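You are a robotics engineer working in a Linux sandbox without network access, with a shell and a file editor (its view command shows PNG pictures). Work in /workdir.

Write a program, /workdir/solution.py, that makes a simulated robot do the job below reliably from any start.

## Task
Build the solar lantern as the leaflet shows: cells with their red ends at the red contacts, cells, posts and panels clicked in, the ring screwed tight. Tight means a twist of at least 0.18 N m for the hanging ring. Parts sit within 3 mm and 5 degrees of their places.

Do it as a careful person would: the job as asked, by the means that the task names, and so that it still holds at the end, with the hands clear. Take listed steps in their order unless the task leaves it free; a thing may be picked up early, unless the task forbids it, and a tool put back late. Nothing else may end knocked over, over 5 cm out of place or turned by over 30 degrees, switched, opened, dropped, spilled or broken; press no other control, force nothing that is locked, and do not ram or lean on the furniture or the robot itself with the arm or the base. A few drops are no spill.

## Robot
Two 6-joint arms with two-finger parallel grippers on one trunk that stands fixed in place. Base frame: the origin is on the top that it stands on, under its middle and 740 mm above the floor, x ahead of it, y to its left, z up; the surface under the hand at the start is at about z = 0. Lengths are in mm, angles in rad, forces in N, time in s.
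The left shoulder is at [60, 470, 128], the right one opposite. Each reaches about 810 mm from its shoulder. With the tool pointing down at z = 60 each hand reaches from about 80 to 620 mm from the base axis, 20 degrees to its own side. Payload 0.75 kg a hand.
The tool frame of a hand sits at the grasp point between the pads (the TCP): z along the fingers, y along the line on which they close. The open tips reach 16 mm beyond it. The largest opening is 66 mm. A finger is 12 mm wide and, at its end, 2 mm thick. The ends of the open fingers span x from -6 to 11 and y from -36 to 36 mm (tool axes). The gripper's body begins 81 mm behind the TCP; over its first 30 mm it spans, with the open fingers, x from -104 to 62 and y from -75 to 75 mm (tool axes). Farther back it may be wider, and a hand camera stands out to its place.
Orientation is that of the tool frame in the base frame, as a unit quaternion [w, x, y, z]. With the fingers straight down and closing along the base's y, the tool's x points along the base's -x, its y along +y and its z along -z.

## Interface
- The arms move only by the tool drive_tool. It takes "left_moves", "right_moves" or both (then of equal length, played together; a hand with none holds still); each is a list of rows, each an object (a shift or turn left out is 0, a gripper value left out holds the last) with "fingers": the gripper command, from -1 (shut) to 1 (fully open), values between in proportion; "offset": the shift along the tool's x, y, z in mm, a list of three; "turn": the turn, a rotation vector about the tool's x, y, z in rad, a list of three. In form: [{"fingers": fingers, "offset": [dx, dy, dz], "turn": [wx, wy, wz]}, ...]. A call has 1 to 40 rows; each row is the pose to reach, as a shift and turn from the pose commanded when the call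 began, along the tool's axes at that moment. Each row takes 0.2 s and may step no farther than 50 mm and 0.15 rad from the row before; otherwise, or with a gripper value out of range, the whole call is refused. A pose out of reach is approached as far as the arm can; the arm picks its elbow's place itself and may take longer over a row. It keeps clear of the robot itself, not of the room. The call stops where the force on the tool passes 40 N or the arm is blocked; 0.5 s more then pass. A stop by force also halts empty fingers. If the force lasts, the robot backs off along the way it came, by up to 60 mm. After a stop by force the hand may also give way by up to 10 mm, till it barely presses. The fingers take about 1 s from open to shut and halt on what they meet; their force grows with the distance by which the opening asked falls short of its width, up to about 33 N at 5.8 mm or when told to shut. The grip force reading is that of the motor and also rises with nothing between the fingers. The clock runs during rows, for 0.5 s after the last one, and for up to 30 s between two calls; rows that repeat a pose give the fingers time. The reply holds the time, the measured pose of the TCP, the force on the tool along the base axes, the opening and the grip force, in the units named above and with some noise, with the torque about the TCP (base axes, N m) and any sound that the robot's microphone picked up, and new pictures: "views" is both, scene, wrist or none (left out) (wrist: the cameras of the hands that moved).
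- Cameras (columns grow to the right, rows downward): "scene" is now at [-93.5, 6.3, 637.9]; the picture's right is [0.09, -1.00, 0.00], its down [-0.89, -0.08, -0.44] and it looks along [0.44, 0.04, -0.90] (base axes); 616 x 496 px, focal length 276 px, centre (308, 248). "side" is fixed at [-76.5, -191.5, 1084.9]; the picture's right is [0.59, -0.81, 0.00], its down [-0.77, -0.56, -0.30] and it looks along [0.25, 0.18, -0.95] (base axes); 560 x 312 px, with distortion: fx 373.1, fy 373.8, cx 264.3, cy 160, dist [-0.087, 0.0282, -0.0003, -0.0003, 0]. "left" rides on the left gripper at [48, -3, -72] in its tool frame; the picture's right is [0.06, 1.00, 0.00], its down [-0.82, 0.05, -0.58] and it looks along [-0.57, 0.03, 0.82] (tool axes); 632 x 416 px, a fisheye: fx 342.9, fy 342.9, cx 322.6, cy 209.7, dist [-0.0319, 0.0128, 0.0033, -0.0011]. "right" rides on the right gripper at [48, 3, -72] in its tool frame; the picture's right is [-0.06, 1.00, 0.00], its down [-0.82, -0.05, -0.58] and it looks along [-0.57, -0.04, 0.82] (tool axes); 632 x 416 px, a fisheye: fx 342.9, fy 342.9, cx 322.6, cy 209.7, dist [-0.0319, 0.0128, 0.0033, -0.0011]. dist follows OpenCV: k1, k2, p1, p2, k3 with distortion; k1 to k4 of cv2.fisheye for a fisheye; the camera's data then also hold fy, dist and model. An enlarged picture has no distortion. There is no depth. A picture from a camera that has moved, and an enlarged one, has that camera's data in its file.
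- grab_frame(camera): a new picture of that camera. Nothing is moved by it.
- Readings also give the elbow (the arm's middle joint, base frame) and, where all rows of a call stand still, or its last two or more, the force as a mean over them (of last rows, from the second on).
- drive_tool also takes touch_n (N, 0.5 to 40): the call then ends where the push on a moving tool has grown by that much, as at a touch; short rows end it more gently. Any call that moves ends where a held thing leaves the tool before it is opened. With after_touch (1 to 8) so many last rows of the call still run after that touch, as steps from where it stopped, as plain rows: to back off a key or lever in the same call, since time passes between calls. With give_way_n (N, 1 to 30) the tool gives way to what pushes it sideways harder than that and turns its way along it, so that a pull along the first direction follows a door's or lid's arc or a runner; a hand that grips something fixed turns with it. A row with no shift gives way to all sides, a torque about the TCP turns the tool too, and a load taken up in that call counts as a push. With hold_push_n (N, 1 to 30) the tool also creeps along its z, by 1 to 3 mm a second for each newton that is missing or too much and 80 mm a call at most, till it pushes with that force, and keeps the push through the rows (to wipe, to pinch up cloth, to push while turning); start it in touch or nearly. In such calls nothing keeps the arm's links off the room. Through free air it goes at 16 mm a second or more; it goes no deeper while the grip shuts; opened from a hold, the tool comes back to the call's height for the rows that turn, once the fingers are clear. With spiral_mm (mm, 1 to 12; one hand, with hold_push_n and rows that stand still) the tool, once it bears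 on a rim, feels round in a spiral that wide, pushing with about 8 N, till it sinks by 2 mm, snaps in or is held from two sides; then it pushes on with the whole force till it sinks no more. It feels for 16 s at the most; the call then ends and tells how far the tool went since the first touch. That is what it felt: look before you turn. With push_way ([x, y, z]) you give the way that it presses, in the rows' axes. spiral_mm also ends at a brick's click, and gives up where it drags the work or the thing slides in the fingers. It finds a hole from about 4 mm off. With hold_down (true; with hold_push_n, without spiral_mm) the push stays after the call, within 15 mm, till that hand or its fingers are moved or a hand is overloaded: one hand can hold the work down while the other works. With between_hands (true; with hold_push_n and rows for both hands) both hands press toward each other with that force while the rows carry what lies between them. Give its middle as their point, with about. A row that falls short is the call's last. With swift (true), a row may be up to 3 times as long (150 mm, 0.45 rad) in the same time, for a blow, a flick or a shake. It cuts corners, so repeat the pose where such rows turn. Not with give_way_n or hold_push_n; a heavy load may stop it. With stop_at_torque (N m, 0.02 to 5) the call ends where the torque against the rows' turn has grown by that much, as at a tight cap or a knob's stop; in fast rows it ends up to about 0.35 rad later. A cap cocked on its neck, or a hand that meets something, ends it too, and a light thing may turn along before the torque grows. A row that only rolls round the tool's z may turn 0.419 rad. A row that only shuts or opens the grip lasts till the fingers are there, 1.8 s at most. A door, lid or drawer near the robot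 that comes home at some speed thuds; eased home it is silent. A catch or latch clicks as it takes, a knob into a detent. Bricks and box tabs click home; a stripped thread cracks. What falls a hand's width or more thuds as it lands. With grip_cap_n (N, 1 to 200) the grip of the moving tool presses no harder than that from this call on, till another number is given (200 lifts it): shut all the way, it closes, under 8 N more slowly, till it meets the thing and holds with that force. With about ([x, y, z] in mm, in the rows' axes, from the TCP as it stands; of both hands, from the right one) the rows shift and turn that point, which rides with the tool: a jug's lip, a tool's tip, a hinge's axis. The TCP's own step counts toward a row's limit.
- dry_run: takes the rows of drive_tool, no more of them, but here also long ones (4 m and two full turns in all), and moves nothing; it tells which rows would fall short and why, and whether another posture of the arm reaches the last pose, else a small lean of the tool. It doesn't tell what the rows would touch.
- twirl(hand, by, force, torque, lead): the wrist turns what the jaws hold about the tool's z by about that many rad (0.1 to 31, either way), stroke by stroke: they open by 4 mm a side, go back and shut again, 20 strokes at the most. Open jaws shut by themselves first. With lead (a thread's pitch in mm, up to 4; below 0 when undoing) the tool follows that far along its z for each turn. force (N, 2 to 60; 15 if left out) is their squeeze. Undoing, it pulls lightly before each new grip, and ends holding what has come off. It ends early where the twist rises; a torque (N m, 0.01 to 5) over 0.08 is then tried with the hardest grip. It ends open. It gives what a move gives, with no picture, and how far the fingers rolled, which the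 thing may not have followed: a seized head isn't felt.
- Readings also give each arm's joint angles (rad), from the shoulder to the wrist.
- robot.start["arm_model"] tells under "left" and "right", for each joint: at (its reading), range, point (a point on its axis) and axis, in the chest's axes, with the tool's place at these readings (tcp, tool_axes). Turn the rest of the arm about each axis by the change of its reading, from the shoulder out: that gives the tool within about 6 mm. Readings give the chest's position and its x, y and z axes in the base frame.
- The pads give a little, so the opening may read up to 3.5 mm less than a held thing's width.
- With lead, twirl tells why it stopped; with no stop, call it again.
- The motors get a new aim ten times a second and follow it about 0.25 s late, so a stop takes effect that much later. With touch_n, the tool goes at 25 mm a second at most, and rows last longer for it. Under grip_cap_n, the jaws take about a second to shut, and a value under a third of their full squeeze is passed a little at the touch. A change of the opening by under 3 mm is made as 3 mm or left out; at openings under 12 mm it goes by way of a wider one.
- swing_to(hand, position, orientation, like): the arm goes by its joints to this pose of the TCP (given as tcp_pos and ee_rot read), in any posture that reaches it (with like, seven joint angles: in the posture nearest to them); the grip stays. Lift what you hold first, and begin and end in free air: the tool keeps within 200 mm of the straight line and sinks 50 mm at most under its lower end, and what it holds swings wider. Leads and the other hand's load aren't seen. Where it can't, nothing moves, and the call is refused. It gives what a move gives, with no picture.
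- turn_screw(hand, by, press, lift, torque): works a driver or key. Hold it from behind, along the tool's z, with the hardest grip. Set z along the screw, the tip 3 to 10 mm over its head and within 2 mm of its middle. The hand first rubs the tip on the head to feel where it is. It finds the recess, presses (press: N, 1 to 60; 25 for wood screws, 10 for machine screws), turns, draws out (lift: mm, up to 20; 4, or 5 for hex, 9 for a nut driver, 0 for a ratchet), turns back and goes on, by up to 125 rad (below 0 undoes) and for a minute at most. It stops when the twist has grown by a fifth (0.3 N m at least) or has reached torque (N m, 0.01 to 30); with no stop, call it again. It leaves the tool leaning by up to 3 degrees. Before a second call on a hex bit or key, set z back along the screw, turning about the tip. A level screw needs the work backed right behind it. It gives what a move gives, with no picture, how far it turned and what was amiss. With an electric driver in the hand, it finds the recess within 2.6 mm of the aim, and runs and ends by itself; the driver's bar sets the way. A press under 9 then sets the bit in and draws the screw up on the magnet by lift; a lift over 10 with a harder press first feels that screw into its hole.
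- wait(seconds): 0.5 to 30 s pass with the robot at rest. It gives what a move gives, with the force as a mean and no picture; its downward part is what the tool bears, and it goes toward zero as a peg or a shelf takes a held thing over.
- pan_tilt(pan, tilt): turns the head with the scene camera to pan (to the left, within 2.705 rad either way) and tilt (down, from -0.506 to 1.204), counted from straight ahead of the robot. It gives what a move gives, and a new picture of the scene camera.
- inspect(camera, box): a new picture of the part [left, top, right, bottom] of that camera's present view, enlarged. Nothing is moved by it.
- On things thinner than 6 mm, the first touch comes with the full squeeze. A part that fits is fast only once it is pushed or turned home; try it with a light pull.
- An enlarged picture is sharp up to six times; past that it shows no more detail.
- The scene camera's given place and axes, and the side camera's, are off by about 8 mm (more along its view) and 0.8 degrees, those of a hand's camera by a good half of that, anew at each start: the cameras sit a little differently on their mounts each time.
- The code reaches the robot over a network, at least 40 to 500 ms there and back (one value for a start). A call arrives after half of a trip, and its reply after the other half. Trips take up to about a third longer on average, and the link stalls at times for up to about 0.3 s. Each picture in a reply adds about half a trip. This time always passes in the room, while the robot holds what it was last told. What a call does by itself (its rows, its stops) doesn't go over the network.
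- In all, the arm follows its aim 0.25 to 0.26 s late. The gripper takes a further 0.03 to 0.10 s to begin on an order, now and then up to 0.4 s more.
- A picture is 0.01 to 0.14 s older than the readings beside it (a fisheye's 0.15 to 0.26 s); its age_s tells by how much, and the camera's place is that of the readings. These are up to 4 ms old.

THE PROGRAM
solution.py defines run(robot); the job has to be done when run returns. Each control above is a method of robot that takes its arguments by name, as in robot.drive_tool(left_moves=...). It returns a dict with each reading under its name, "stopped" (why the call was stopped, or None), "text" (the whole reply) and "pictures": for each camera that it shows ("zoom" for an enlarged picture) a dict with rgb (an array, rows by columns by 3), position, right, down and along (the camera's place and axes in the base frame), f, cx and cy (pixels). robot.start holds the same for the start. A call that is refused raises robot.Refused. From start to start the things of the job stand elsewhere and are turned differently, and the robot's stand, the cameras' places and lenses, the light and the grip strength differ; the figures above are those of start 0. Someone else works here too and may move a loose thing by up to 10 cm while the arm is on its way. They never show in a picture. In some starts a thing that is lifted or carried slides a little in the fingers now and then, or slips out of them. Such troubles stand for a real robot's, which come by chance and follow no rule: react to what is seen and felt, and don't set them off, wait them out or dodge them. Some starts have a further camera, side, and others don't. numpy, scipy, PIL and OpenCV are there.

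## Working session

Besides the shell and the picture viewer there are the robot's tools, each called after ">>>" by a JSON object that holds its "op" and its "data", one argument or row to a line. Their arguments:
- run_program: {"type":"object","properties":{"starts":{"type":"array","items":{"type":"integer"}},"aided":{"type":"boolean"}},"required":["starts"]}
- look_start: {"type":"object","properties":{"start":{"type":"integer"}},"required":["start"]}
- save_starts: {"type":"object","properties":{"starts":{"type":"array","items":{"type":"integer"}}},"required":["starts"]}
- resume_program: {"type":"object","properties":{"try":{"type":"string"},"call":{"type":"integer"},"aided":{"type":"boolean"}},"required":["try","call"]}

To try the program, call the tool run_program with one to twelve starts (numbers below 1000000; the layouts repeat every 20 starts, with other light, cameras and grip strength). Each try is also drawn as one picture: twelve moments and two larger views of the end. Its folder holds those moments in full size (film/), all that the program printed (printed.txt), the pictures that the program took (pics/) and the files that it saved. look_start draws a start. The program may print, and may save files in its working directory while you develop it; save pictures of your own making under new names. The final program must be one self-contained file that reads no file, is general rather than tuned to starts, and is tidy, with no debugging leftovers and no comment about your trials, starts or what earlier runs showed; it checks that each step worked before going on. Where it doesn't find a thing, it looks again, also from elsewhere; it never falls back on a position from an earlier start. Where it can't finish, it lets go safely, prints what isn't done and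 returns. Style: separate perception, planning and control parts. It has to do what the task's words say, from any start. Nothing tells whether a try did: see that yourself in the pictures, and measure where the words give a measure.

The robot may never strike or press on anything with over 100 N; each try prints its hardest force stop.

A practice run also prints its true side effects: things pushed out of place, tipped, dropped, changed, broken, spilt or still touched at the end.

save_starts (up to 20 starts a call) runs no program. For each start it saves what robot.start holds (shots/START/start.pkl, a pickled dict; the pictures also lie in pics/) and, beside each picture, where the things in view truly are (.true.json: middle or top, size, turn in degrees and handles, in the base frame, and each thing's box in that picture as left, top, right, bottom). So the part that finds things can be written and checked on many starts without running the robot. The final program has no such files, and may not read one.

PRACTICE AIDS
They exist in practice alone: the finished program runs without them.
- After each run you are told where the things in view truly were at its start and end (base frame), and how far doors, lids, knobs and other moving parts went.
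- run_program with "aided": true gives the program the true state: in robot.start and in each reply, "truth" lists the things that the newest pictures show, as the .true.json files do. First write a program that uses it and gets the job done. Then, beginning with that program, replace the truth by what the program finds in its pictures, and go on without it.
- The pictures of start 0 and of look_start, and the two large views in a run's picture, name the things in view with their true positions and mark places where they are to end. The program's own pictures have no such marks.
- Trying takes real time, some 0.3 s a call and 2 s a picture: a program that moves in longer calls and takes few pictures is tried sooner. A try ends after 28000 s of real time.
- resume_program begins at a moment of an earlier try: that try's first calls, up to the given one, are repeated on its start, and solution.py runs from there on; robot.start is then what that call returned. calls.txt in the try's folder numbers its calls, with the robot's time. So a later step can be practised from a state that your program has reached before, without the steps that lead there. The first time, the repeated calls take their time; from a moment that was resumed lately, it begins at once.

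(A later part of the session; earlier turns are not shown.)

```bash
cd /workdir && ls && wc -l src/*.py z_dev.py x_job.py && cat z_dev.py && cat x_job.py
```

```text
base0.py
build.py
dev.py
ds
jl.py
lg.sh
mont.py
off.py
old
ov.py
pics
runs
shots
solution.py
src
start0
t_a.py
t_cal.py
t_dim.py
t_f2.py
t_f3.py
t_find.py
t_finger.py
t_grip.py
t_j.py
t_l.py
t_leaf.py
t_mod.py
t_plan.py
t_route.py
t_tip.py
t_why.py
v
x_cal.py
x_job.py
x_t.py
x_tiles.py
z_dev.py
   220 src/a_geom.py
   211 src/b_kit.py
   328 src/c_track.py
   230 src/d_find.py
   401 src/e_kin.py
   200 src/f_arm.py
   234 src/g_bench.py
   323 src/h_job.py
   101 z_dev.py
    28 x_job.py
  2276 total
import pickle,io,os,time,base64,zlib,traceback,types
from PIL import Image
np.set_printoptions(precision=2,suppress=True,linewidth=220)
class DEV: quiet=0; calls=0; n=0; depth=0; link=None; truth=None; snaps=True; t0=time.time(); keep=False
def LOG(*a):
    t=DEV.link.reply.get('clock',0) if DEV.link else 0
    with open('log.txt','a') as f: print(f'[{DEV.calls} {t:.0f}s]'+' '*DEV.depth,*a,file=f)
def tw(t): return ' '.join(f'{x:.1f}' for x in t[:3])+' |'+' '.join(f'{x:.1f}' for x in np.degrees(t[3:6]))
def ps(p): return f'({p.p[0]:.1f},{p.p[1]:.1f},{p.p[2]:.1f} y{p.yaw:.1f} l{p.lean:.1f})'
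def nm(b):
    if hasattr(b,'kind'): return b.kind.name
    for h in (DEV.link.hands if DEV.link else []):
        if b is h.tool: return h.side+'.tool'
        if b is h.camera: return h.side+'.cam'
        if b is h.pinch: return 'pinch'
        if b in h.fingers: return 'finger'
    return 'scene' if b.shape is None else 'body'
def SNAP(view,bodies,others,label=''):
    DEV.n+=1
    if not DEV.snaps: return DEV.n
    os.makedirs('o',exist_ok=True)
    im=np.clip(view.rgb,0,255).astype(np.uint8).copy()
    for b in bodies:
        o=Outline(view,b,others,5)
        if not len(o): continue
        o.search(3); w=o.match(1.4)[1]
        for p,x in zip(o.pixels,w): cv2.circle(im,(int(p[0]*16),int(p[1]*16)),14,(0,0,255) if x>.5 else (255,0,255),-1,cv2.LINE_AA,4)
    cv2.putText(im,f'{DEV.n} c{DEV.calls} {label}',(4,18),0,.6,(255,128,0),2)
    Image.fromarray(im).save(f'o/{DEV.n:04d}.jpg',quality=88); return DEV.n
def report(fit,sights,what):
    ns=[SNAP(v,bs,fit.others,what) for v,bs in sights[-2:]]
    bodies=list(dict.fromkeys(b for _,bs in sights for b in bs))
    sup=', '.join(f'{nm(b)} {fit.support(b)[0]:.2f}/{fit.support(b)[1]:.0f}' for b in bodies)
    LOG(what,ns,sup,';','; '.join(f'{nm(n)} {tw(d)}' for n,d in zip(fit.nodes,fit.drift().reshape(-1,6))))
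def hush(fn,after=None):
    def w(*a,**k):
        DEV.quiet+=1
        try: r=fn(*a,**k)
        finally: DEV.quiet-=1
        if after and not DEV.quiet: after(r,*a,**k)
        return r
    return w
Fit.refine=hush(Fit.refine,lambda r,s,sights,*a,**k:report(s,sights,'refine'))
Fit.acquire=hush(Fit.acquire,lambda r,s,v,bs,*a,**k:report(s,[(v,bs)],'acquire'))
find_parts=hush(find_parts,lambda r,vs,kinds,others,*a,**k:LOG('found',len(r),'of',len(kinds),[SNAP(v,r,others+r,'find') for v in vs],'; '.join(nm(p)+ps(p.pose) for p in r)))
_call=Link.call
def call(self,name,**k):
    DEV.link=self; r=_call(self,name,**k); DEV.calls+=1
    if r.get('truth'): DEV.truth=r['truth']
    extra=[l for l in r['text'].split('\n') if l and not l.startswith(('left_','right_','chest','head','clock','taken')) and 'joints allow' not in l and 'cy of its own' not in l]
    if r.get('stopped') or extra: LOG('CALL',name,r.get('stopped'),extra)
    return r
Link.call=call
def fmt(x):
    if isinstance(x,Pose): return ps(x)
    if isinstance(x,Body): return nm(x)
    if isinstance(x,Hand): return x.side
    if isinstance(x,Kind): return x.name
    if isinstance(x,(float,np.floating)): return f'{x:.2f}'
    if isinstance(x,(list,tuple)): return '['+','.join(fmt(y) for y in x[:6])+']'
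    if isinstance(x,(np.ndarray,int,str,bool,np.bool_)) or x is None: return str(x)
    return type(x).__name__
def trace(cls,name,after=None):
    fn=getattr(cls,name)
    def w(self,*a,**k):
        head=' '.join([name,*[fmt(x) for x in a if not isinstance(x,np.ndarray)]])
        if cls is not Arm: LOG('>',head)
        DEV.depth+=1
        try: r=fn(self,*a,**k)
        except Setback as e: LOG('!',name,e); raise
        finally: DEV.depth-=1
        x=after(self,r,*a,**k) if after else None
        if r is not None or x: LOG('<',head if cls is Arm else name,'' if r is None else fmt(r),x or '')
        return r
    setattr(cls,name,w)
def _persist(o):
    if isinstance(o,type) and globals().get(o.__name__) is o and o.__module__==Pose.__module__: return ('g',o.__name__)
    if isinstance(o,Kind): return ('g',next(n for n,v in globals().items() if v is o))
    if isinstance(o,Shape):
        for n,v in globals().items():
            if isinstance(v,Kind) and v.shape is o: return ('s',n)
    if DEV.link and o is DEV.link.robot: return ('r',)
def SAVE(name,obj):
    with open(name,'wb') as f:
        p=pickle.Pickler(f); p.persistent_id=_persist; p.dump(obj)
def LOAD(data,robot=None):
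    u=pickle.Unpickler(io.BytesIO(data)); u.persistent_load=lambda i: robot if i[0]=='r' else globals()[i[1]] if i[0]=='g' else globals()[i[1]].shape
    return u.load()
def _slim(self):
    d=dict(vars(self)); d.update(gradients={},halved=None,smooth=None,rgb=np.clip(self.rgb if DEV.keep else self.rgb[:4,:4],0,255).astype(np.uint8)); return d
def _fat(self,d):
    vars(self).update(d); self.rgb=self.rgb.astype(np.float32); self.smooth=cv2.GaussianBlur(self.rgb,(0,0),0.7)
View.__getstate__=_slim; View.__setstate__=_fat
Link.__getstate__=lambda s: dict(vars(s),reply={k:v for k,v in s.reply.items() if k!='pictures'})
def TRUTH(parts):
    T=DEV.truth or []; T=T['things'] if isinstance(T,dict) else T; out=[]
    for p in parts:
        c=[x for x in T if p.kind.name.split()[-1].lower() in x['name'].lower()]
        if c:
            x=min(c,key=lambda x:np.linalg.norm(p.centre-x['centre'])); out.append(f"{nm(p)} {p.centre-x['centre']} y{wrap(p.pose.yaw-x['yaw'],p.kind.period or 1):.1f}")
    LOG('truth:','; '.join(out))
def TT(*names):
    T=DEV.truth or []; T=T['things'] if isinstance(T,dict) else T; B=[x for x in T if 'base' in x['name']]
    if not B: return
    B=flat(*B[0]['centre'][:2],0,B[0]['yaw']); f=lambda x:B.inv()(x['centre'])[:2]
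    LOG('TRUE base',ps(B),'; '.join(f"{x['name']} {f(x).round(0)} z{x['foot_top_z'][0]} y{wrap(x['yaw']-B.yaw):.0f} t{x['tilt']}" for x in T if names[0] in x['name'] and np.abs(f(x)).max()<60))
STATE=None; STOP=18
class Stop(Exception): pass
_install,_recover,_prepare=Builder.install,Builder.recover,Bench.prepare
def install(job,kind,seat):
    if not job.setbacks: SAVE(f'state{job.done}.pkl',(job,DEV.calls))
    if job.done>=STOP: raise Stop
    LOG('=== STEP',job.done,'call',DEV.calls,'real',round(time.time()-DEV.t0),'setbacks',job.setbacks)
    _install(job,kind,seat); LOG('clicks',job.bench.link.clicks); TT(kind.name.split()[-1].lower())
def recover(job):
    SAVE(f'state{job.done}r{job.setbacks}.pkl',(job,DEV.calls)); LOG(f'=== STEP {job.done}r{job.setbacks} call',DEV.calls); _recover(job)
def prepare(b,n):
    try: _prepare(b,n)
    finally: LOG('cal',getattr(DEV,'cal',None))
    TRUTH(b.parts)
Builder.install,Builder.recover,Bench.prepare=install,recover,prepare
def run(robot):
    if STATE: job,DEV.calls=LOAD(zlib.decompress(base64.b85decode(STATE)),robot); DEV.bench=job.bench; DEV.link=job.bench.link
    else: DEV.bench=Bench(robot); job=Builder(DEV.bench)
    try:
        job.build(); job.finish(); job.bench.scene.view(corners_of(job.bench.lantern())); TT('')
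    except Stop: pass
    except Exception: LOG(traceback.format_exc()); print(traceback.format_exc()[-400:])
    print('done',job.done,'unheard',job.unheard); LOG('end call',DEV.calls,'real',round(time.time()-DEV.t0))
```

```bash
cd /workdir && cat src/g_bench.py
```

```text
# ---------------------------------------------------------------- the bench: what stands where

HEAD_POSES = [(0, 1.15), (0.15, 1.05), (-0.15, 1.2)]
# Camera's side (from the direction of reach), tilt and distance of the looks that calibrate an arm.
CALIBRATION_LOOKS = [(180, 0, 300), (140, 25, 280), (90, 15, 250), (50, -20, 260), (-20, -45, 240), (-70, -15, 250),
                     (-110, 20, 250), (-170, 30, 250)]
IN_GRIP = np.r_[1.5, 0.4, 1.5, np.radians([1.0, 2.5, 1.5])]
SLID_IN_GRIP = np.r_[5, 0.4, 5, np.radians([1.0, 10, 3])]
SURE = 0.45     # the share of an outline that a picture has to bear out


class Bench:
    """The robot's knowledge of the work top, and the looks that keep it true."""

    def __init__(self, robot):
        self.link = Link(robot)
        self.hands = self.link.hands
        self.arms = {hand: Arm(self.link, hand) for hand in self.hands}
        self.eyes = {hand: Camera(self.link, hand.side, hand.camera) for hand in self.hands}
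        self.fixtures = [Body(foot_shape(), Pose(hand.foot)) for hand in self.hands] + [Body(mast_shape(), flat(22, 0))]
        self.scene = self.calibration = self.base = self.home = None
        self.parts, self.trays = [], []

    def everything(self):
        return self.fixtures + self.parts + [body for hand in self.hands for body in hand.bodies]

    def lantern(self, kinds=None):
        return [part for part in self.parts if self.base in part.chain() and (kinds is None or part.kind in kinds)]

    def loose(self, kind=None):
        return [part for part in self.parts if part.parent is None and part is not self.base and kind in (None, part.kind)]

    def seated(self, kind, seat):
        """The part that sits in a seat, or None."""
        return next((part for part in self.lantern([kind]) if np.linalg.norm((part.local.p - seat.p)[:2]) < 1), None)

    def missing(self):
        """The kinds of the parts that are yet to be found."""
        missing = [kind for kind, _ in STEPS]
        for part in self.parts:
            if part.kind in missing:
                missing.remove(part.kind)
        return missing

    def surroundings(self, part):
        """All that stands on the work top, but for one part and what it bears."""
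        return [body for body in self.fixtures + self.parts if part not in body.chain()]

    def room(self, hand):
        return Room([body for body in self.everything() if hand.tool not in body.chain()])

    def park(self, hand):
        place = hand.foot * [0, 0.9, 0] + [340, 0, 240]
        if np.linalg.norm(hand.tool.pose.p - place) > 40:
            self.arms[hand].travel(self.room(hand), Pose(place, hand_down(hand.azimuth(place) + 180)))

    def make_way(self, hand):
        for other in self.hands:
            if other is not hand:
                self.park(other)

    def look(self, hand, points=None, margin=12):
        """A picture by a hand's camera, once the arm has come to rest."""
        self.link.call("wait", seconds=0.5)
        return self.eyes[hand].view(points, margin)

    def tiles(self):
        """Enlarged pictures by the scene camera that cover the work top."""
        return [self.scene.view(np.vstack([oblong((-30, 340), (y - 170, y + 170), z) for z in (0, 100)]), 0)
                for y in (-250, 0, 250)]

    def prepare(self, attempt):
        """Calibrate the cameras and the arms on the larger parts, and find the rest."""
        self.make_way(None)
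        pan, tilt = HEAD_POSES[attempt % len(HEAD_POSES)]
        picture = self.link.call("pan_tilt", pan=pan, tilt=tilt)["pictures"]["scene"]
        self.scene = Camera(self.link, "scene", Body(local=camera_pose(picture)))
        self.calibration = Calibration(self.hands, self.scene.body)
        self.parts, self.fixtures = [], self.fixtures[:3]
        self.scene.balance([200, 0, 0], self.everything())
        self.parts = find_parts(self.tiles(), [BASE, DECK, ROOF], self.everything(), doubt=12)
        self.base = next((part for part in self.parts if part.kind is BASE), None)
        if not self.base:
            raise Setback("the base is not in sight")
        for part in self.parts:
            self.calibration.add(None, self.scene.view(corners_of([part])), part, self.everything())
        self.calibration.solve()
        leaflet = find_parts([self.scene.view()], [LEAFLET], self.everything(), doubt=4)
        if not leaflet and attempt < len(HEAD_POSES):
            raise Setback("the leaflet is not in sight")
        self.fixtures += leaflet
        for hand in self.hands:
            self.calibrate(hand)
        tiles = self.tiles()
        for part in self.parts:
            placed = part.local
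            if confirm(facing(tiles, part), part, self.everything()) < 0.35 or gap(placed, part.local)[0] > 5:
                raise Setback(f"the {part.kind.name} moved while the arms were calibrated")
            part.local = placed
        self.parts += find_parts(tiles, self.missing(), self.everything())
        sides = [[part for part in self.loose() if part.pose.p[1] * side > 0] for side in SIDES]
        self.trays = [tray_under(parts) for parts in sides if parts]
        self.home = self.base.pose

    def calibrate(self, hand):
        Fit({hand.camera: spread(4, 4, 0.3, 0.3)}, hand.bodies).acquire(self.look(hand), hand.fingers, 40, play=3)
        self.calibration.add_fingers(hand)
        for look in CALIBRATION_LOOKS:
            self.take_bearing(hand, self.base, *look)
        for part in self.loose():
            if abs(part.pose.p[1] - hand.foot[1]) < 350:
                self.take_bearing(hand, part, -150, -10, 220)
        self.park(hand)
        misses = [miss for s, miss in zip(self.calibration.sightings, self.calibration.solve()) if s.hand is hand]
        if len(misses) < 5 or np.median(misses) > 3:
            raise Setback(f"the {hand.side} arm's sightings don't agree")

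    def take_bearing(self, hand, landmark, yaw, tilt, distance):
        """Add a hand's look at a landmark to the calibration, if the hand can get there."""
        point = landmark.pose([0, 0, 45])
        route = plan_route(hand, self.room(hand), gaze(hand, point, hand.azimuth(point) + yaw, tilt, distance))
        if not route:
            return
        self.arms[hand].go(route)
        known = sum(s.hand is hand for s in self.calibration.sightings)
        if known == 0:
            self.eyes[hand].balance(point, self.everything())
        placed = landmark.local
        if known < 3:
            Fit({hand.tool: spread(25, 25, 4, 4)}, self.everything()).acquire(self.look(hand), [landmark], 110)
            landmark.place(hand.pose_at(hand.q) @ hand.tool.pose.inv() @ landmark.pose)
            hand.update(hand.q, hand.width)
        view = self.look(hand, corners_of([landmark]), 20)
        fit = Fit({landmark: spread(4, 4, 0.7, 1)}, self.everything()).refine([(view, [landmark])], 4.0)
        if fit.support()[0] > SURE:
            self.calibration.add(hand, view, landmark, self.everything())
        landmark.local = placed
        self.calibration.solve()

    def track(self, view, bodies, frame, near, far, reach, variants=()):
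        """Fit a frame near where it is believed to be, or up to reach mm off if that suits the picture clearly better.

        Returns how well the picture bears it out."""
        believed = frame.local
        close = Fit({frame: near}, self.everything()).refine([(view, bodies)], 1.7 * near[:3].max()).support()
        fitted, frame.local = frame.local, believed
        pixels = reach * view.f / np.linalg.norm(bodies[0].centre - view.camera.pose.p)
        wide = Fit({frame: far}, self.everything()).acquire(view, bodies, pixels, variants, tries=2).support()
        if wide[0] > close[0] + 0.05 and wide[1] > close[1]:
            return wide[0]
        frame.local = fitted
        return close[0]

    def locate(self, hand, part):
        """Fit a part that the hand is about to take."""
        view, believed, turning = self.look(hand, corners_of([part]), 35), part.local, part.kind.period > 0
        near, far = (upright(part.pose, s) for s in (spread(2.4, 0.7, 0.7, 4 * turning), spread(12, 5, 3, 12 * turning)))
        if self.track(view, [part], part, near, far, 20) < SURE or gap(believed, part.local)[0] > 14:
            part.local = believed
            raise Setback(f"the {part.kind.name} is not where it was seen")

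    def check_grip(self, hand):
        """Fit the part in a hand."""
        view, believed = self.look(hand, corners_of([hand.load]), 30), hand.pinch.local
        swings = [(hand.pinch, np.radians([0, 0, 0, 0, angle, 0])) for angle in (-14, -7, 7, 14)]
        if self.track(view, [hand.load], hand.pinch, IN_GRIP, SLID_IN_GRIP, 10, swings) < 0.35:
            hand.pinch.local = believed
            raise Setback(f"the {hand.load.kind.name} is not seen in the fingers")

    def sight(self, hand, play, grip_too=False):
        """Fit the lantern under the part that a hand holds, by that hand's camera and the scene camera."""
        marks = self.lantern(hand.load.kind.marks)
        points = corners_of(marks + [hand.load])
        near = points[np.linalg.norm(points - hand.load.pose.p, axis=1) < 70]
        views = [self.look(hand, near, 25), self.scene.view(points)]
        bodies, free = (marks + [hand.load], {hand.pinch: IN_GRIP / 2}) if grip_too else (marks, {})
        self.fit_lantern([(view, bodies) for view in views], play, free)

    def fit_lantern(self, sights, play, free):
        """Fit the lantern, along with other free frames."""
        self.base.local, mount = flat(*self.base.pose.p[:2], BASE.rest, self.base.pose.yaw), self.scene.body.local
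        frames = {self.base: spread(play, 0.5, 0.15, play / 2), self.scene.body: spread(0.7, 1, 0.02, 0.03), **free}
        fit = Fit(frames, self.everything()).refine(sights, play)
        self.scene.body.local = mount
        if fit.support(*{body for _, bodies in sights for body in bodies if not set(free) & set(body.chain())})[0] < 0.55:
            fit.restore(fit.priors)
            raise Setback("the lantern is not where it was seen")
        return fit

    def check_seat(self, hand, part):
        """Make sure that a part that was let go sits in its seat; if not, it counts as loose again."""
        seat, bodies, turning = part.local, self.lantern(part.kind.marks + [part.kind]), part.kind.period > 0
        views = [self.look(hand, corners_of(bodies)), self.scene.view(corners_of(bodies))]
        near = spread(1, 2, 2, 2 * turning)
        try:
            support = self.fit_lantern([(view, bodies) for view in views], 3.0, {part: near}).support(part)[0]
            off = np.linalg.norm(part.local(part.shape.vertices) - seat(part.shape.vertices), axis=1).max()
        finally:
            part.local = seat
        if support < SURE or off > 3:
            self.track(views[0], [part], part, near, spread(5, 25, 6, 8 * turning), 40)
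            part.attach(None)
            raise Setback(f"the {part.kind.name} is not in its seat")

    def find_lantern(self):
        """Fit the lantern by the scene camera, though it may have been shifted or turned."""
        bodies, believed = self.lantern(), self.base.local
        view = self.scene.view(corners_of(bodies), 50)
        turned = yaw_variants(self.base, range(-40, 41, 10))
        if self.track(view, bodies, self.base, spread(2.4, 0.5, 0.15, 2), spread(70, 0.5, 0.15, 25), 115, turned) < SURE:
            self.base.local = believed
            raise Setback("the lantern is not in sight")

    def survey(self):
        """Find the loose parts anew, but for any that is caught in the lantern."""
        astray = [part for part in self.loose() if np.linalg.norm((part.centre - self.base.pose.p)[:2]) > 65]
        self.parts = [part for part in self.parts if part not in astray]
        self.parts += find_parts(self.tiles(), self.missing(), self.everything())

    def search(self, kind):
        """Look over the work top with the hands' cameras till a loose part of this kind is found."""
        for hand in self.hands:
            self.make_way(hand)
            for x, share in itertools.product((230, 80), (0.7, 0.4, 0.1)):
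                point = np.array([x, share * hand.foot[1], 0])
                route = plan_route(hand, self.room(hand), gaze(hand, point, hand.azimuth(point) + 180, 0, 290))
                if route:
                    self.arms[hand].go(route)
                    self.parts += find_parts([self.look(hand)], [kind], self.everything())
                if self.loose(kind):
                    return
        raise Setback(f"no {kind.name} is to be found")
```

```bash
cd /workdir && cat src/h_job.py
```

```text
# ---------------------------------------------------------------- the job

PATIENCE = 8            # setbacks in a row before the job is given up
TIGHT = 0.29            # N m more than it takes to run the ring down
SEAL_SPRING = 0.25      # N m per rad, once the ring bears on the seal
PROBES = [np.zeros(3)] * 2 + [rot_z(a) @ [r, 0, 0] for r in (0.8, 1.5) for a in (0, 180, 90, -90)]


class Builder:
    """Takes the leaflet's steps in turn, and picks up the thread after a setback."""

    def __init__(self, bench):
        self.bench = bench
        self.done = self.setbacks = self.probes = 0
        self.unheard = 0    # clicks that are still owed after all pressing
        self.twists = []

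    def build(self):
        while self.done < len(STEPS) and self.setbacks < PATIENCE:
            try:
                if self.setbacks:
                    self.recover()
                if not self.bench.home:
                    self.bench.prepare(self.setbacks)
                self.install(*STEPS[self.done])
                self.done, self.setbacks, self.probes = self.done + 1, 0, 0
            except Setback as setback:
                print(f"Step {self.done + 1}: {setback}.")
                self.setbacks += 1

    def finish(self):
        """Set down whatever is still held, and clear the hands."""
        for hand in self.bench.hands:
            for action in (self.put_away, self.withdraw, self.bench.park):
                with contextlib.suppress(Setback):
                    action(hand)

    def recover(self):
        bench = self.bench
        for hand in bench.hands:
            part = hand.load
            if part and (part is bench.base or (self.setbacks % 3 == 0 and part.kind.stand is not None)):
                self.put_away(hand)
            if not hand.load:
                self.withdraw(hand)
                bench.park(hand)
        if bench.home:
            bench.find_lantern()
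            if not any(hand.load for hand in bench.hands):
                bench.survey()

    def withdraw(self, hand):
        """Back an empty hand away from whatever it is close to."""
        arm = self.bench.arms[hand]
        if not hand.load and self.bench.room(hand).clearance(hand.pieces(hand.tool.pose)) < 12:
            arm.jaws(hand.width + 6)
            with contextlib.suppress(Setback):
                arm.slide(backed(hand.tool.pose, 30))

    def put_away(self, hand):
        """Set a held part down on the bare work top."""
        bench, part = self.bench, hand.load
        if part is bench.base:
            self.set_down(hand, flat(*part.pose.p[:2], BASE.rest, part.pose.yaw))
        elif part:
            self.draw_out(hand)
            place = plan_rest(hand, bench.room(hand), bare_spots(bench.surroundings(part) + bench.trays))
            if place:
                self.carry(hand, place)

    def install(self, kind, seat):
        bench = self.bench
        part = bench.seated(kind, seat)
        if not part:
            hand = next((hand for hand in bench.hands if hand.load), None) or self.fetch(kind, seat)
            part = hand.load
            self.fasten(hand, self.insert(hand, seat))
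            if not kind.click:
                bench.check_seat(hand, part)
        elif kind is RING and not self.tight():
            self.fasten(self.regrip(part), part.local)
        self.secure(part)

    def stand_lantern(self):
        """Set the lantern where both hands reach it with ease."""
        bench, base = self.bench, self.bench.base
        stand = plan_stand(base, bench.home, bench.surroundings(base) + bench.trays)
        if gap(stand, base.pose)[0] < 12 or bench.lantern([ROOF]):
            return
        hand = min(bench.hands, key=lambda hand: np.linalg.norm(hand.foot - base.pose.p))
        grasp = plan_grasp(hand, Room([b for b in bench.fixtures + bench.parts if b is not base]), base, BASE.grips, stand, 0)
        if grasp:
            self.grasp(base, grasp)
            arm = bench.arms[hand]
            arm.slide(hand.tool.pose.raised(9), free=False)
            arm.slide(stand.raised(9) @ hand.grip, 6.0, free=False)
            self.set_down(hand, stand)
            views = [bench.look(hand, corners_of([base])), bench.scene.view(corners_of([base]))]
            bench.fit_lantern([(view, bench.lantern()) for view in views], 6.0, {})

    def fetch(self, kind, seat):
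        """Take up a part, in a grip that serves to fit it. Returns the hand."""
        bench = self.bench
        self.stand_lantern()
        if not bench.loose(kind):
            bench.search(kind)
        part = min(bench.loose(kind), key=lambda part: abs(part.pose.p[1]))
        room, place = Room(bench.surroundings(part)), bench.base.pose @ seat
        grasp = plan_fitting(bench.hands, room, part, place)
        if not grasp:
            detour = plan_detour(bench.hands, room, part, place, bare_spots(bench.surroundings(part) + bench.trays))
            if detour:
                self.take(part, detour)
                self.carry(detour.hand, detour.put)
                grasp = plan_fitting(bench.hands, room, part, place)
        if not grasp:
            raise Setback(f"there is no way to take the {kind.name} to its seat")
        self.take(part, grasp)
        return grasp.hand

    def regrip(self, part):
        """Take hold of a part where it sits. Returns the hand."""
        bench = self.bench
        grasp = plan_fitting(bench.hands, Room(bench.surroundings(part)), part, part.pose)
        if not grasp:
            raise Setback(f"there is no way to take hold of the {part.kind.name}")
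        self.grasp(part, grasp)
        return grasp.hand

    def grasp(self, part, grasp):
        bench, hand, kind = self.bench, grasp.hand, part.kind
        arm = bench.arms[hand]
        bench.make_way(hand)
        part.local = part.local @ grasp.take
        arm.travel(bench.room(hand), backed(part.pose @ grasp.grip, 45))
        arm.jaws(WIDEST)
        bench.locate(hand, part)
        arm.jaws(kind.width + 12)
        goal = part.pose @ grasp.grip
        arm.slide(backed(goal, 20))
        arm.settle(goal, FINGERTIP)
        grip = grasp.grip.nudged(goal.twist_to(hand.tool.pose) * [1, 0, 1, 0, 1, 0])
        if not max(kind.width - 5, 0.5) < arm.jaws(0) < kind.width + 2:
            raise Setback(f"the grip missed the {kind.name}")
        hand.load, hand.pinch.local = part, PINCH
        part.parent, part.local = hand.pinch, PINCH.inv() @ grip.inv()

    def take(self, part, grasp):
        self.grasp(part, grasp)
        for pose in way_out(grasp.hand, part):
            self.bench.arms[grasp.hand].slide(pose)
        self.draw_out(grasp.hand)
        self.bench.check_grip(grasp.hand)

    def draw_out(self, hand):
        """Lift a held part straight up till it is clear of everything."""
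        rise = headroom(self.bench.room(hand), hand.load)
        if rise:
            self.bench.arms[hand].slide(hand.tool.pose.raised(rise), free=False)

    def carry(self, hand, place):
        self.bench.arms[hand].travel(self.bench.room(hand), place.raised(10) @ hand.grip)
        self.set_down(hand, place)

    def set_down(self, hand, place):
        arm = self.bench.arms[hand]
        arm.slide(place.raised(3) @ hand.grip, free=False)
        arm.slide(place.raised(-3) @ hand.grip, free=False)
        arm.relax()
        pose = hand.load.pose
        self.let_go(hand, None, flat(*pose.p[:2], place.p[2], pose.yaw))

    def let_go(self, hand, parent, local):
        arm, part = self.bench.arms[hand], hand.load
        arm.jaws(part.kind.width + (SLACK if part.kind.width > 10 else 8))
        hand.load, part.parent, part.local = None, parent, local
        arm.slide(backed(hand.tool.pose, 40))
        arm.jaws(part.kind.width + 25)

    def insert(self, hand, seat):
        """Bring the held part down into its seat. Returns the seat, turned as the part lies in it."""
        bench, arm, part, kind = self.bench, self.bench.arms[hand], hand.load, hand.load.kind
        self.draw_out(hand)
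        place = plan_approach(hand, bench.room(hand), bench.base.pose @ seat)
        if not place:
            raise Setback(f"the {kind.name} can't be fitted as it is held")
        seat = bench.base.pose.inv() @ place

        def goal(height):
            return (bench.base.pose @ seat).raised(height) @ hand.grip

        def offset():
            return part.pose.p - (bench.base.pose @ seat).p

        def align(height, probe):
            for _ in range(3):
                bench.sight(hand, 1.0)
                if arm.trim(goal(height).shifted(probe), hand.grip.inv().p) < 0.6:
                    break

        arm.travel(bench.room(hand), goal(kind.entry + kind.hover))
        bench.check_grip(hand)
        bench.sight(hand, 3.0, grip_too=True)
        arm.settle(goal(kind.entry + 3), hand.grip.inv().p)
        for _ in range(3):
            align(kind.entry, PROBES[self.probes % len(PROBES)])
            self.probes += 1
            arm.dip(offset()[2] - max(kind.entry - 5, -3), hand.grip.inv().p)
            if offset()[2] < kind.entry - 2.5 or kind is PANEL:
                break
            arm.dip(offset()[2] - kind.entry - 3, hand.grip.inv().p)
        else:
            raise Setback(f"the {kind.name} doesn't enter")
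        if kind in (DECK, ROOF):
            arm.slide(goal(9), free=False)
            align(4, np.zeros(3))
        # A pane is let go just short of its seat, since pushing it there would lever the posts.
        for height in (50, 20, 4) if kind in (WIDE_PANE, NARROW_PANE) else (-3,):
            arm.slide(goal(height), free=False)
        bench.sight(hand, 1.5)
        arm.relax()
        if offset()[2] > max(height, 0) + 6.5 or np.linalg.norm(offset()[:2]) > 5:
            raise Setback(f"the {kind.name} doesn't go home")
        return seat

    def fasten(self, hand, seat):
        """Click or screw the held part in, as it needs, and let go of it."""
        bench, part = self.bench, hand.load
        try:
            if part.kind is RING:
                self.screw(hand)
            elif part.kind.click:
                self.press_home(hand, hand.grip.inv().p, part.kind.click, self.clicks_due() + 1)
        finally:
            if hand.load:
                pose = bench.base.pose.inv() @ part.pose
                self.let_go(hand, bench.base, flat(0, 0, pose.p[2], pose.yaw) if part.kind is RING else seat)

    def clicks_due(self):
        return sum(part.kind.click > 0 for part in self.bench.lantern()) - self.unheard

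    def press_home(self, hand, point, hardest, clicks):
        """Press ever harder till the count of clicks is reached."""
        arm, start = self.bench.arms[hand], hand.tool.pose(point)
        for force in np.arange(6, hardest + 1, 4):
            if self.bench.link.clicks >= clicks or np.linalg.norm((hand.tool.pose(point) - start)[:2]) > 3.5:
                break
            arm.press(force, point)
        arm.relax()

    def secure(self, latest):
        """If a click is owed, press on the fits till it is heard; the part that was put in last comes first."""
        bench, link = self.bench, self.bench.link
        fits = [part for part in bench.lantern() if part is latest and part.kind.click or part.kind is POST]
        for part in sorted(fits, key=lambda part: np.linalg.norm(part.centre - latest.centre)):
            if link.clicks < self.clicks_due():
                self.push(part)
        if link.clicks < self.clicks_due() and latest.kind.click and self.setbacks < 4:
            latest.attach(None)
            raise Setback(f"the {latest.kind.name} doesn't click")
        self.unheard += self.clicks_due() - link.clicks

    def push(self, part):
        """Press on a part, or on what covers it, with the shut fingertips."""
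        bench = self.bench
        above = part.centre * [1, 1, 0] + [0, 0, 300]
        point = above - [0, 0, min(cast(bench.lantern(), above + [dx, 0, 0], np.array([[0, 0, -1.0]]))[0][0] for dx in (0, 2))]
        for hand in sorted(bench.hands, key=lambda hand: np.linalg.norm(hand.tool.pose.p - point)):
            arm = bench.arms[hand]
            bench.make_way(hand)
            arm.jaws(0)
            pose = plan_push(hand, bench.room(hand), point)
            if pose:
                arm.travel(bench.room(hand), pose.raised(20))
                arm.settle(pose.raised(5), FINGERTIP)
                arm.slide(pose.raised(-2), free=False)
                self.press_home(hand, FINGERTIP, part.kind.click, bench.link.clicks + 1)
                arm.slide(hand.tool.pose.raised(25))
                return

    def rise(self):
        """By how much the ring's twist has grown over what it takes to run it down."""
        return self.twists[-1] - np.median(self.twists) if self.twists else 0.0

    def tight(self):
        return self.rise() > TIGHT

    def screw(self, hand):
        """Run the ring down, half a turn to a stroke, and tighten it while pressing the lantern to the work top."""
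        arm, point = self.bench.arms[hand], hand.grip.inv().p
        turned = bearing = pressed = 0.0
        while not self.tight():
            if turned > 9 * 2 * np.pi or bearing > 2.4:
                raise Setback("the ring doesn't get tight")
            if arm.roll_left() < 0.1:
                arm.relax()
                arm.jaws(50)
                arm.roll(-np.pi)
                arm.jaws(0)
                pressed = 0.0
            force = 12 + 4 * min(self.setbacks, 3) if self.rise() > 0.08 else 4
            if force > pressed:
                arm.press(force, point)
                pressed = force
            step = min(arm.roll_left(), np.clip((TIGHT + 0.02 - self.rise()) / SEAL_SPRING, 0.1, 0.8))
            self.twists.append(arm.roll(step, pause=5))
            turned, bearing = turned + step, (bearing + step) * (self.rise() > 0.12)
        arm.relax()


def run(robot):
    builder = Builder(Bench(robot))
    builder.build()
    builder.finish()
    undone = [kind.name for kind, _ in STEPS[builder.done:]]
    if undone:
        print("Not done: " + ", ".join(undone) + ".")
    if builder.unheard > 0:
        print(f"{builder.unheard} of the click fits did not take.")
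    if not undone and builder.unheard <= 0:
        print("The lantern is built.")
```

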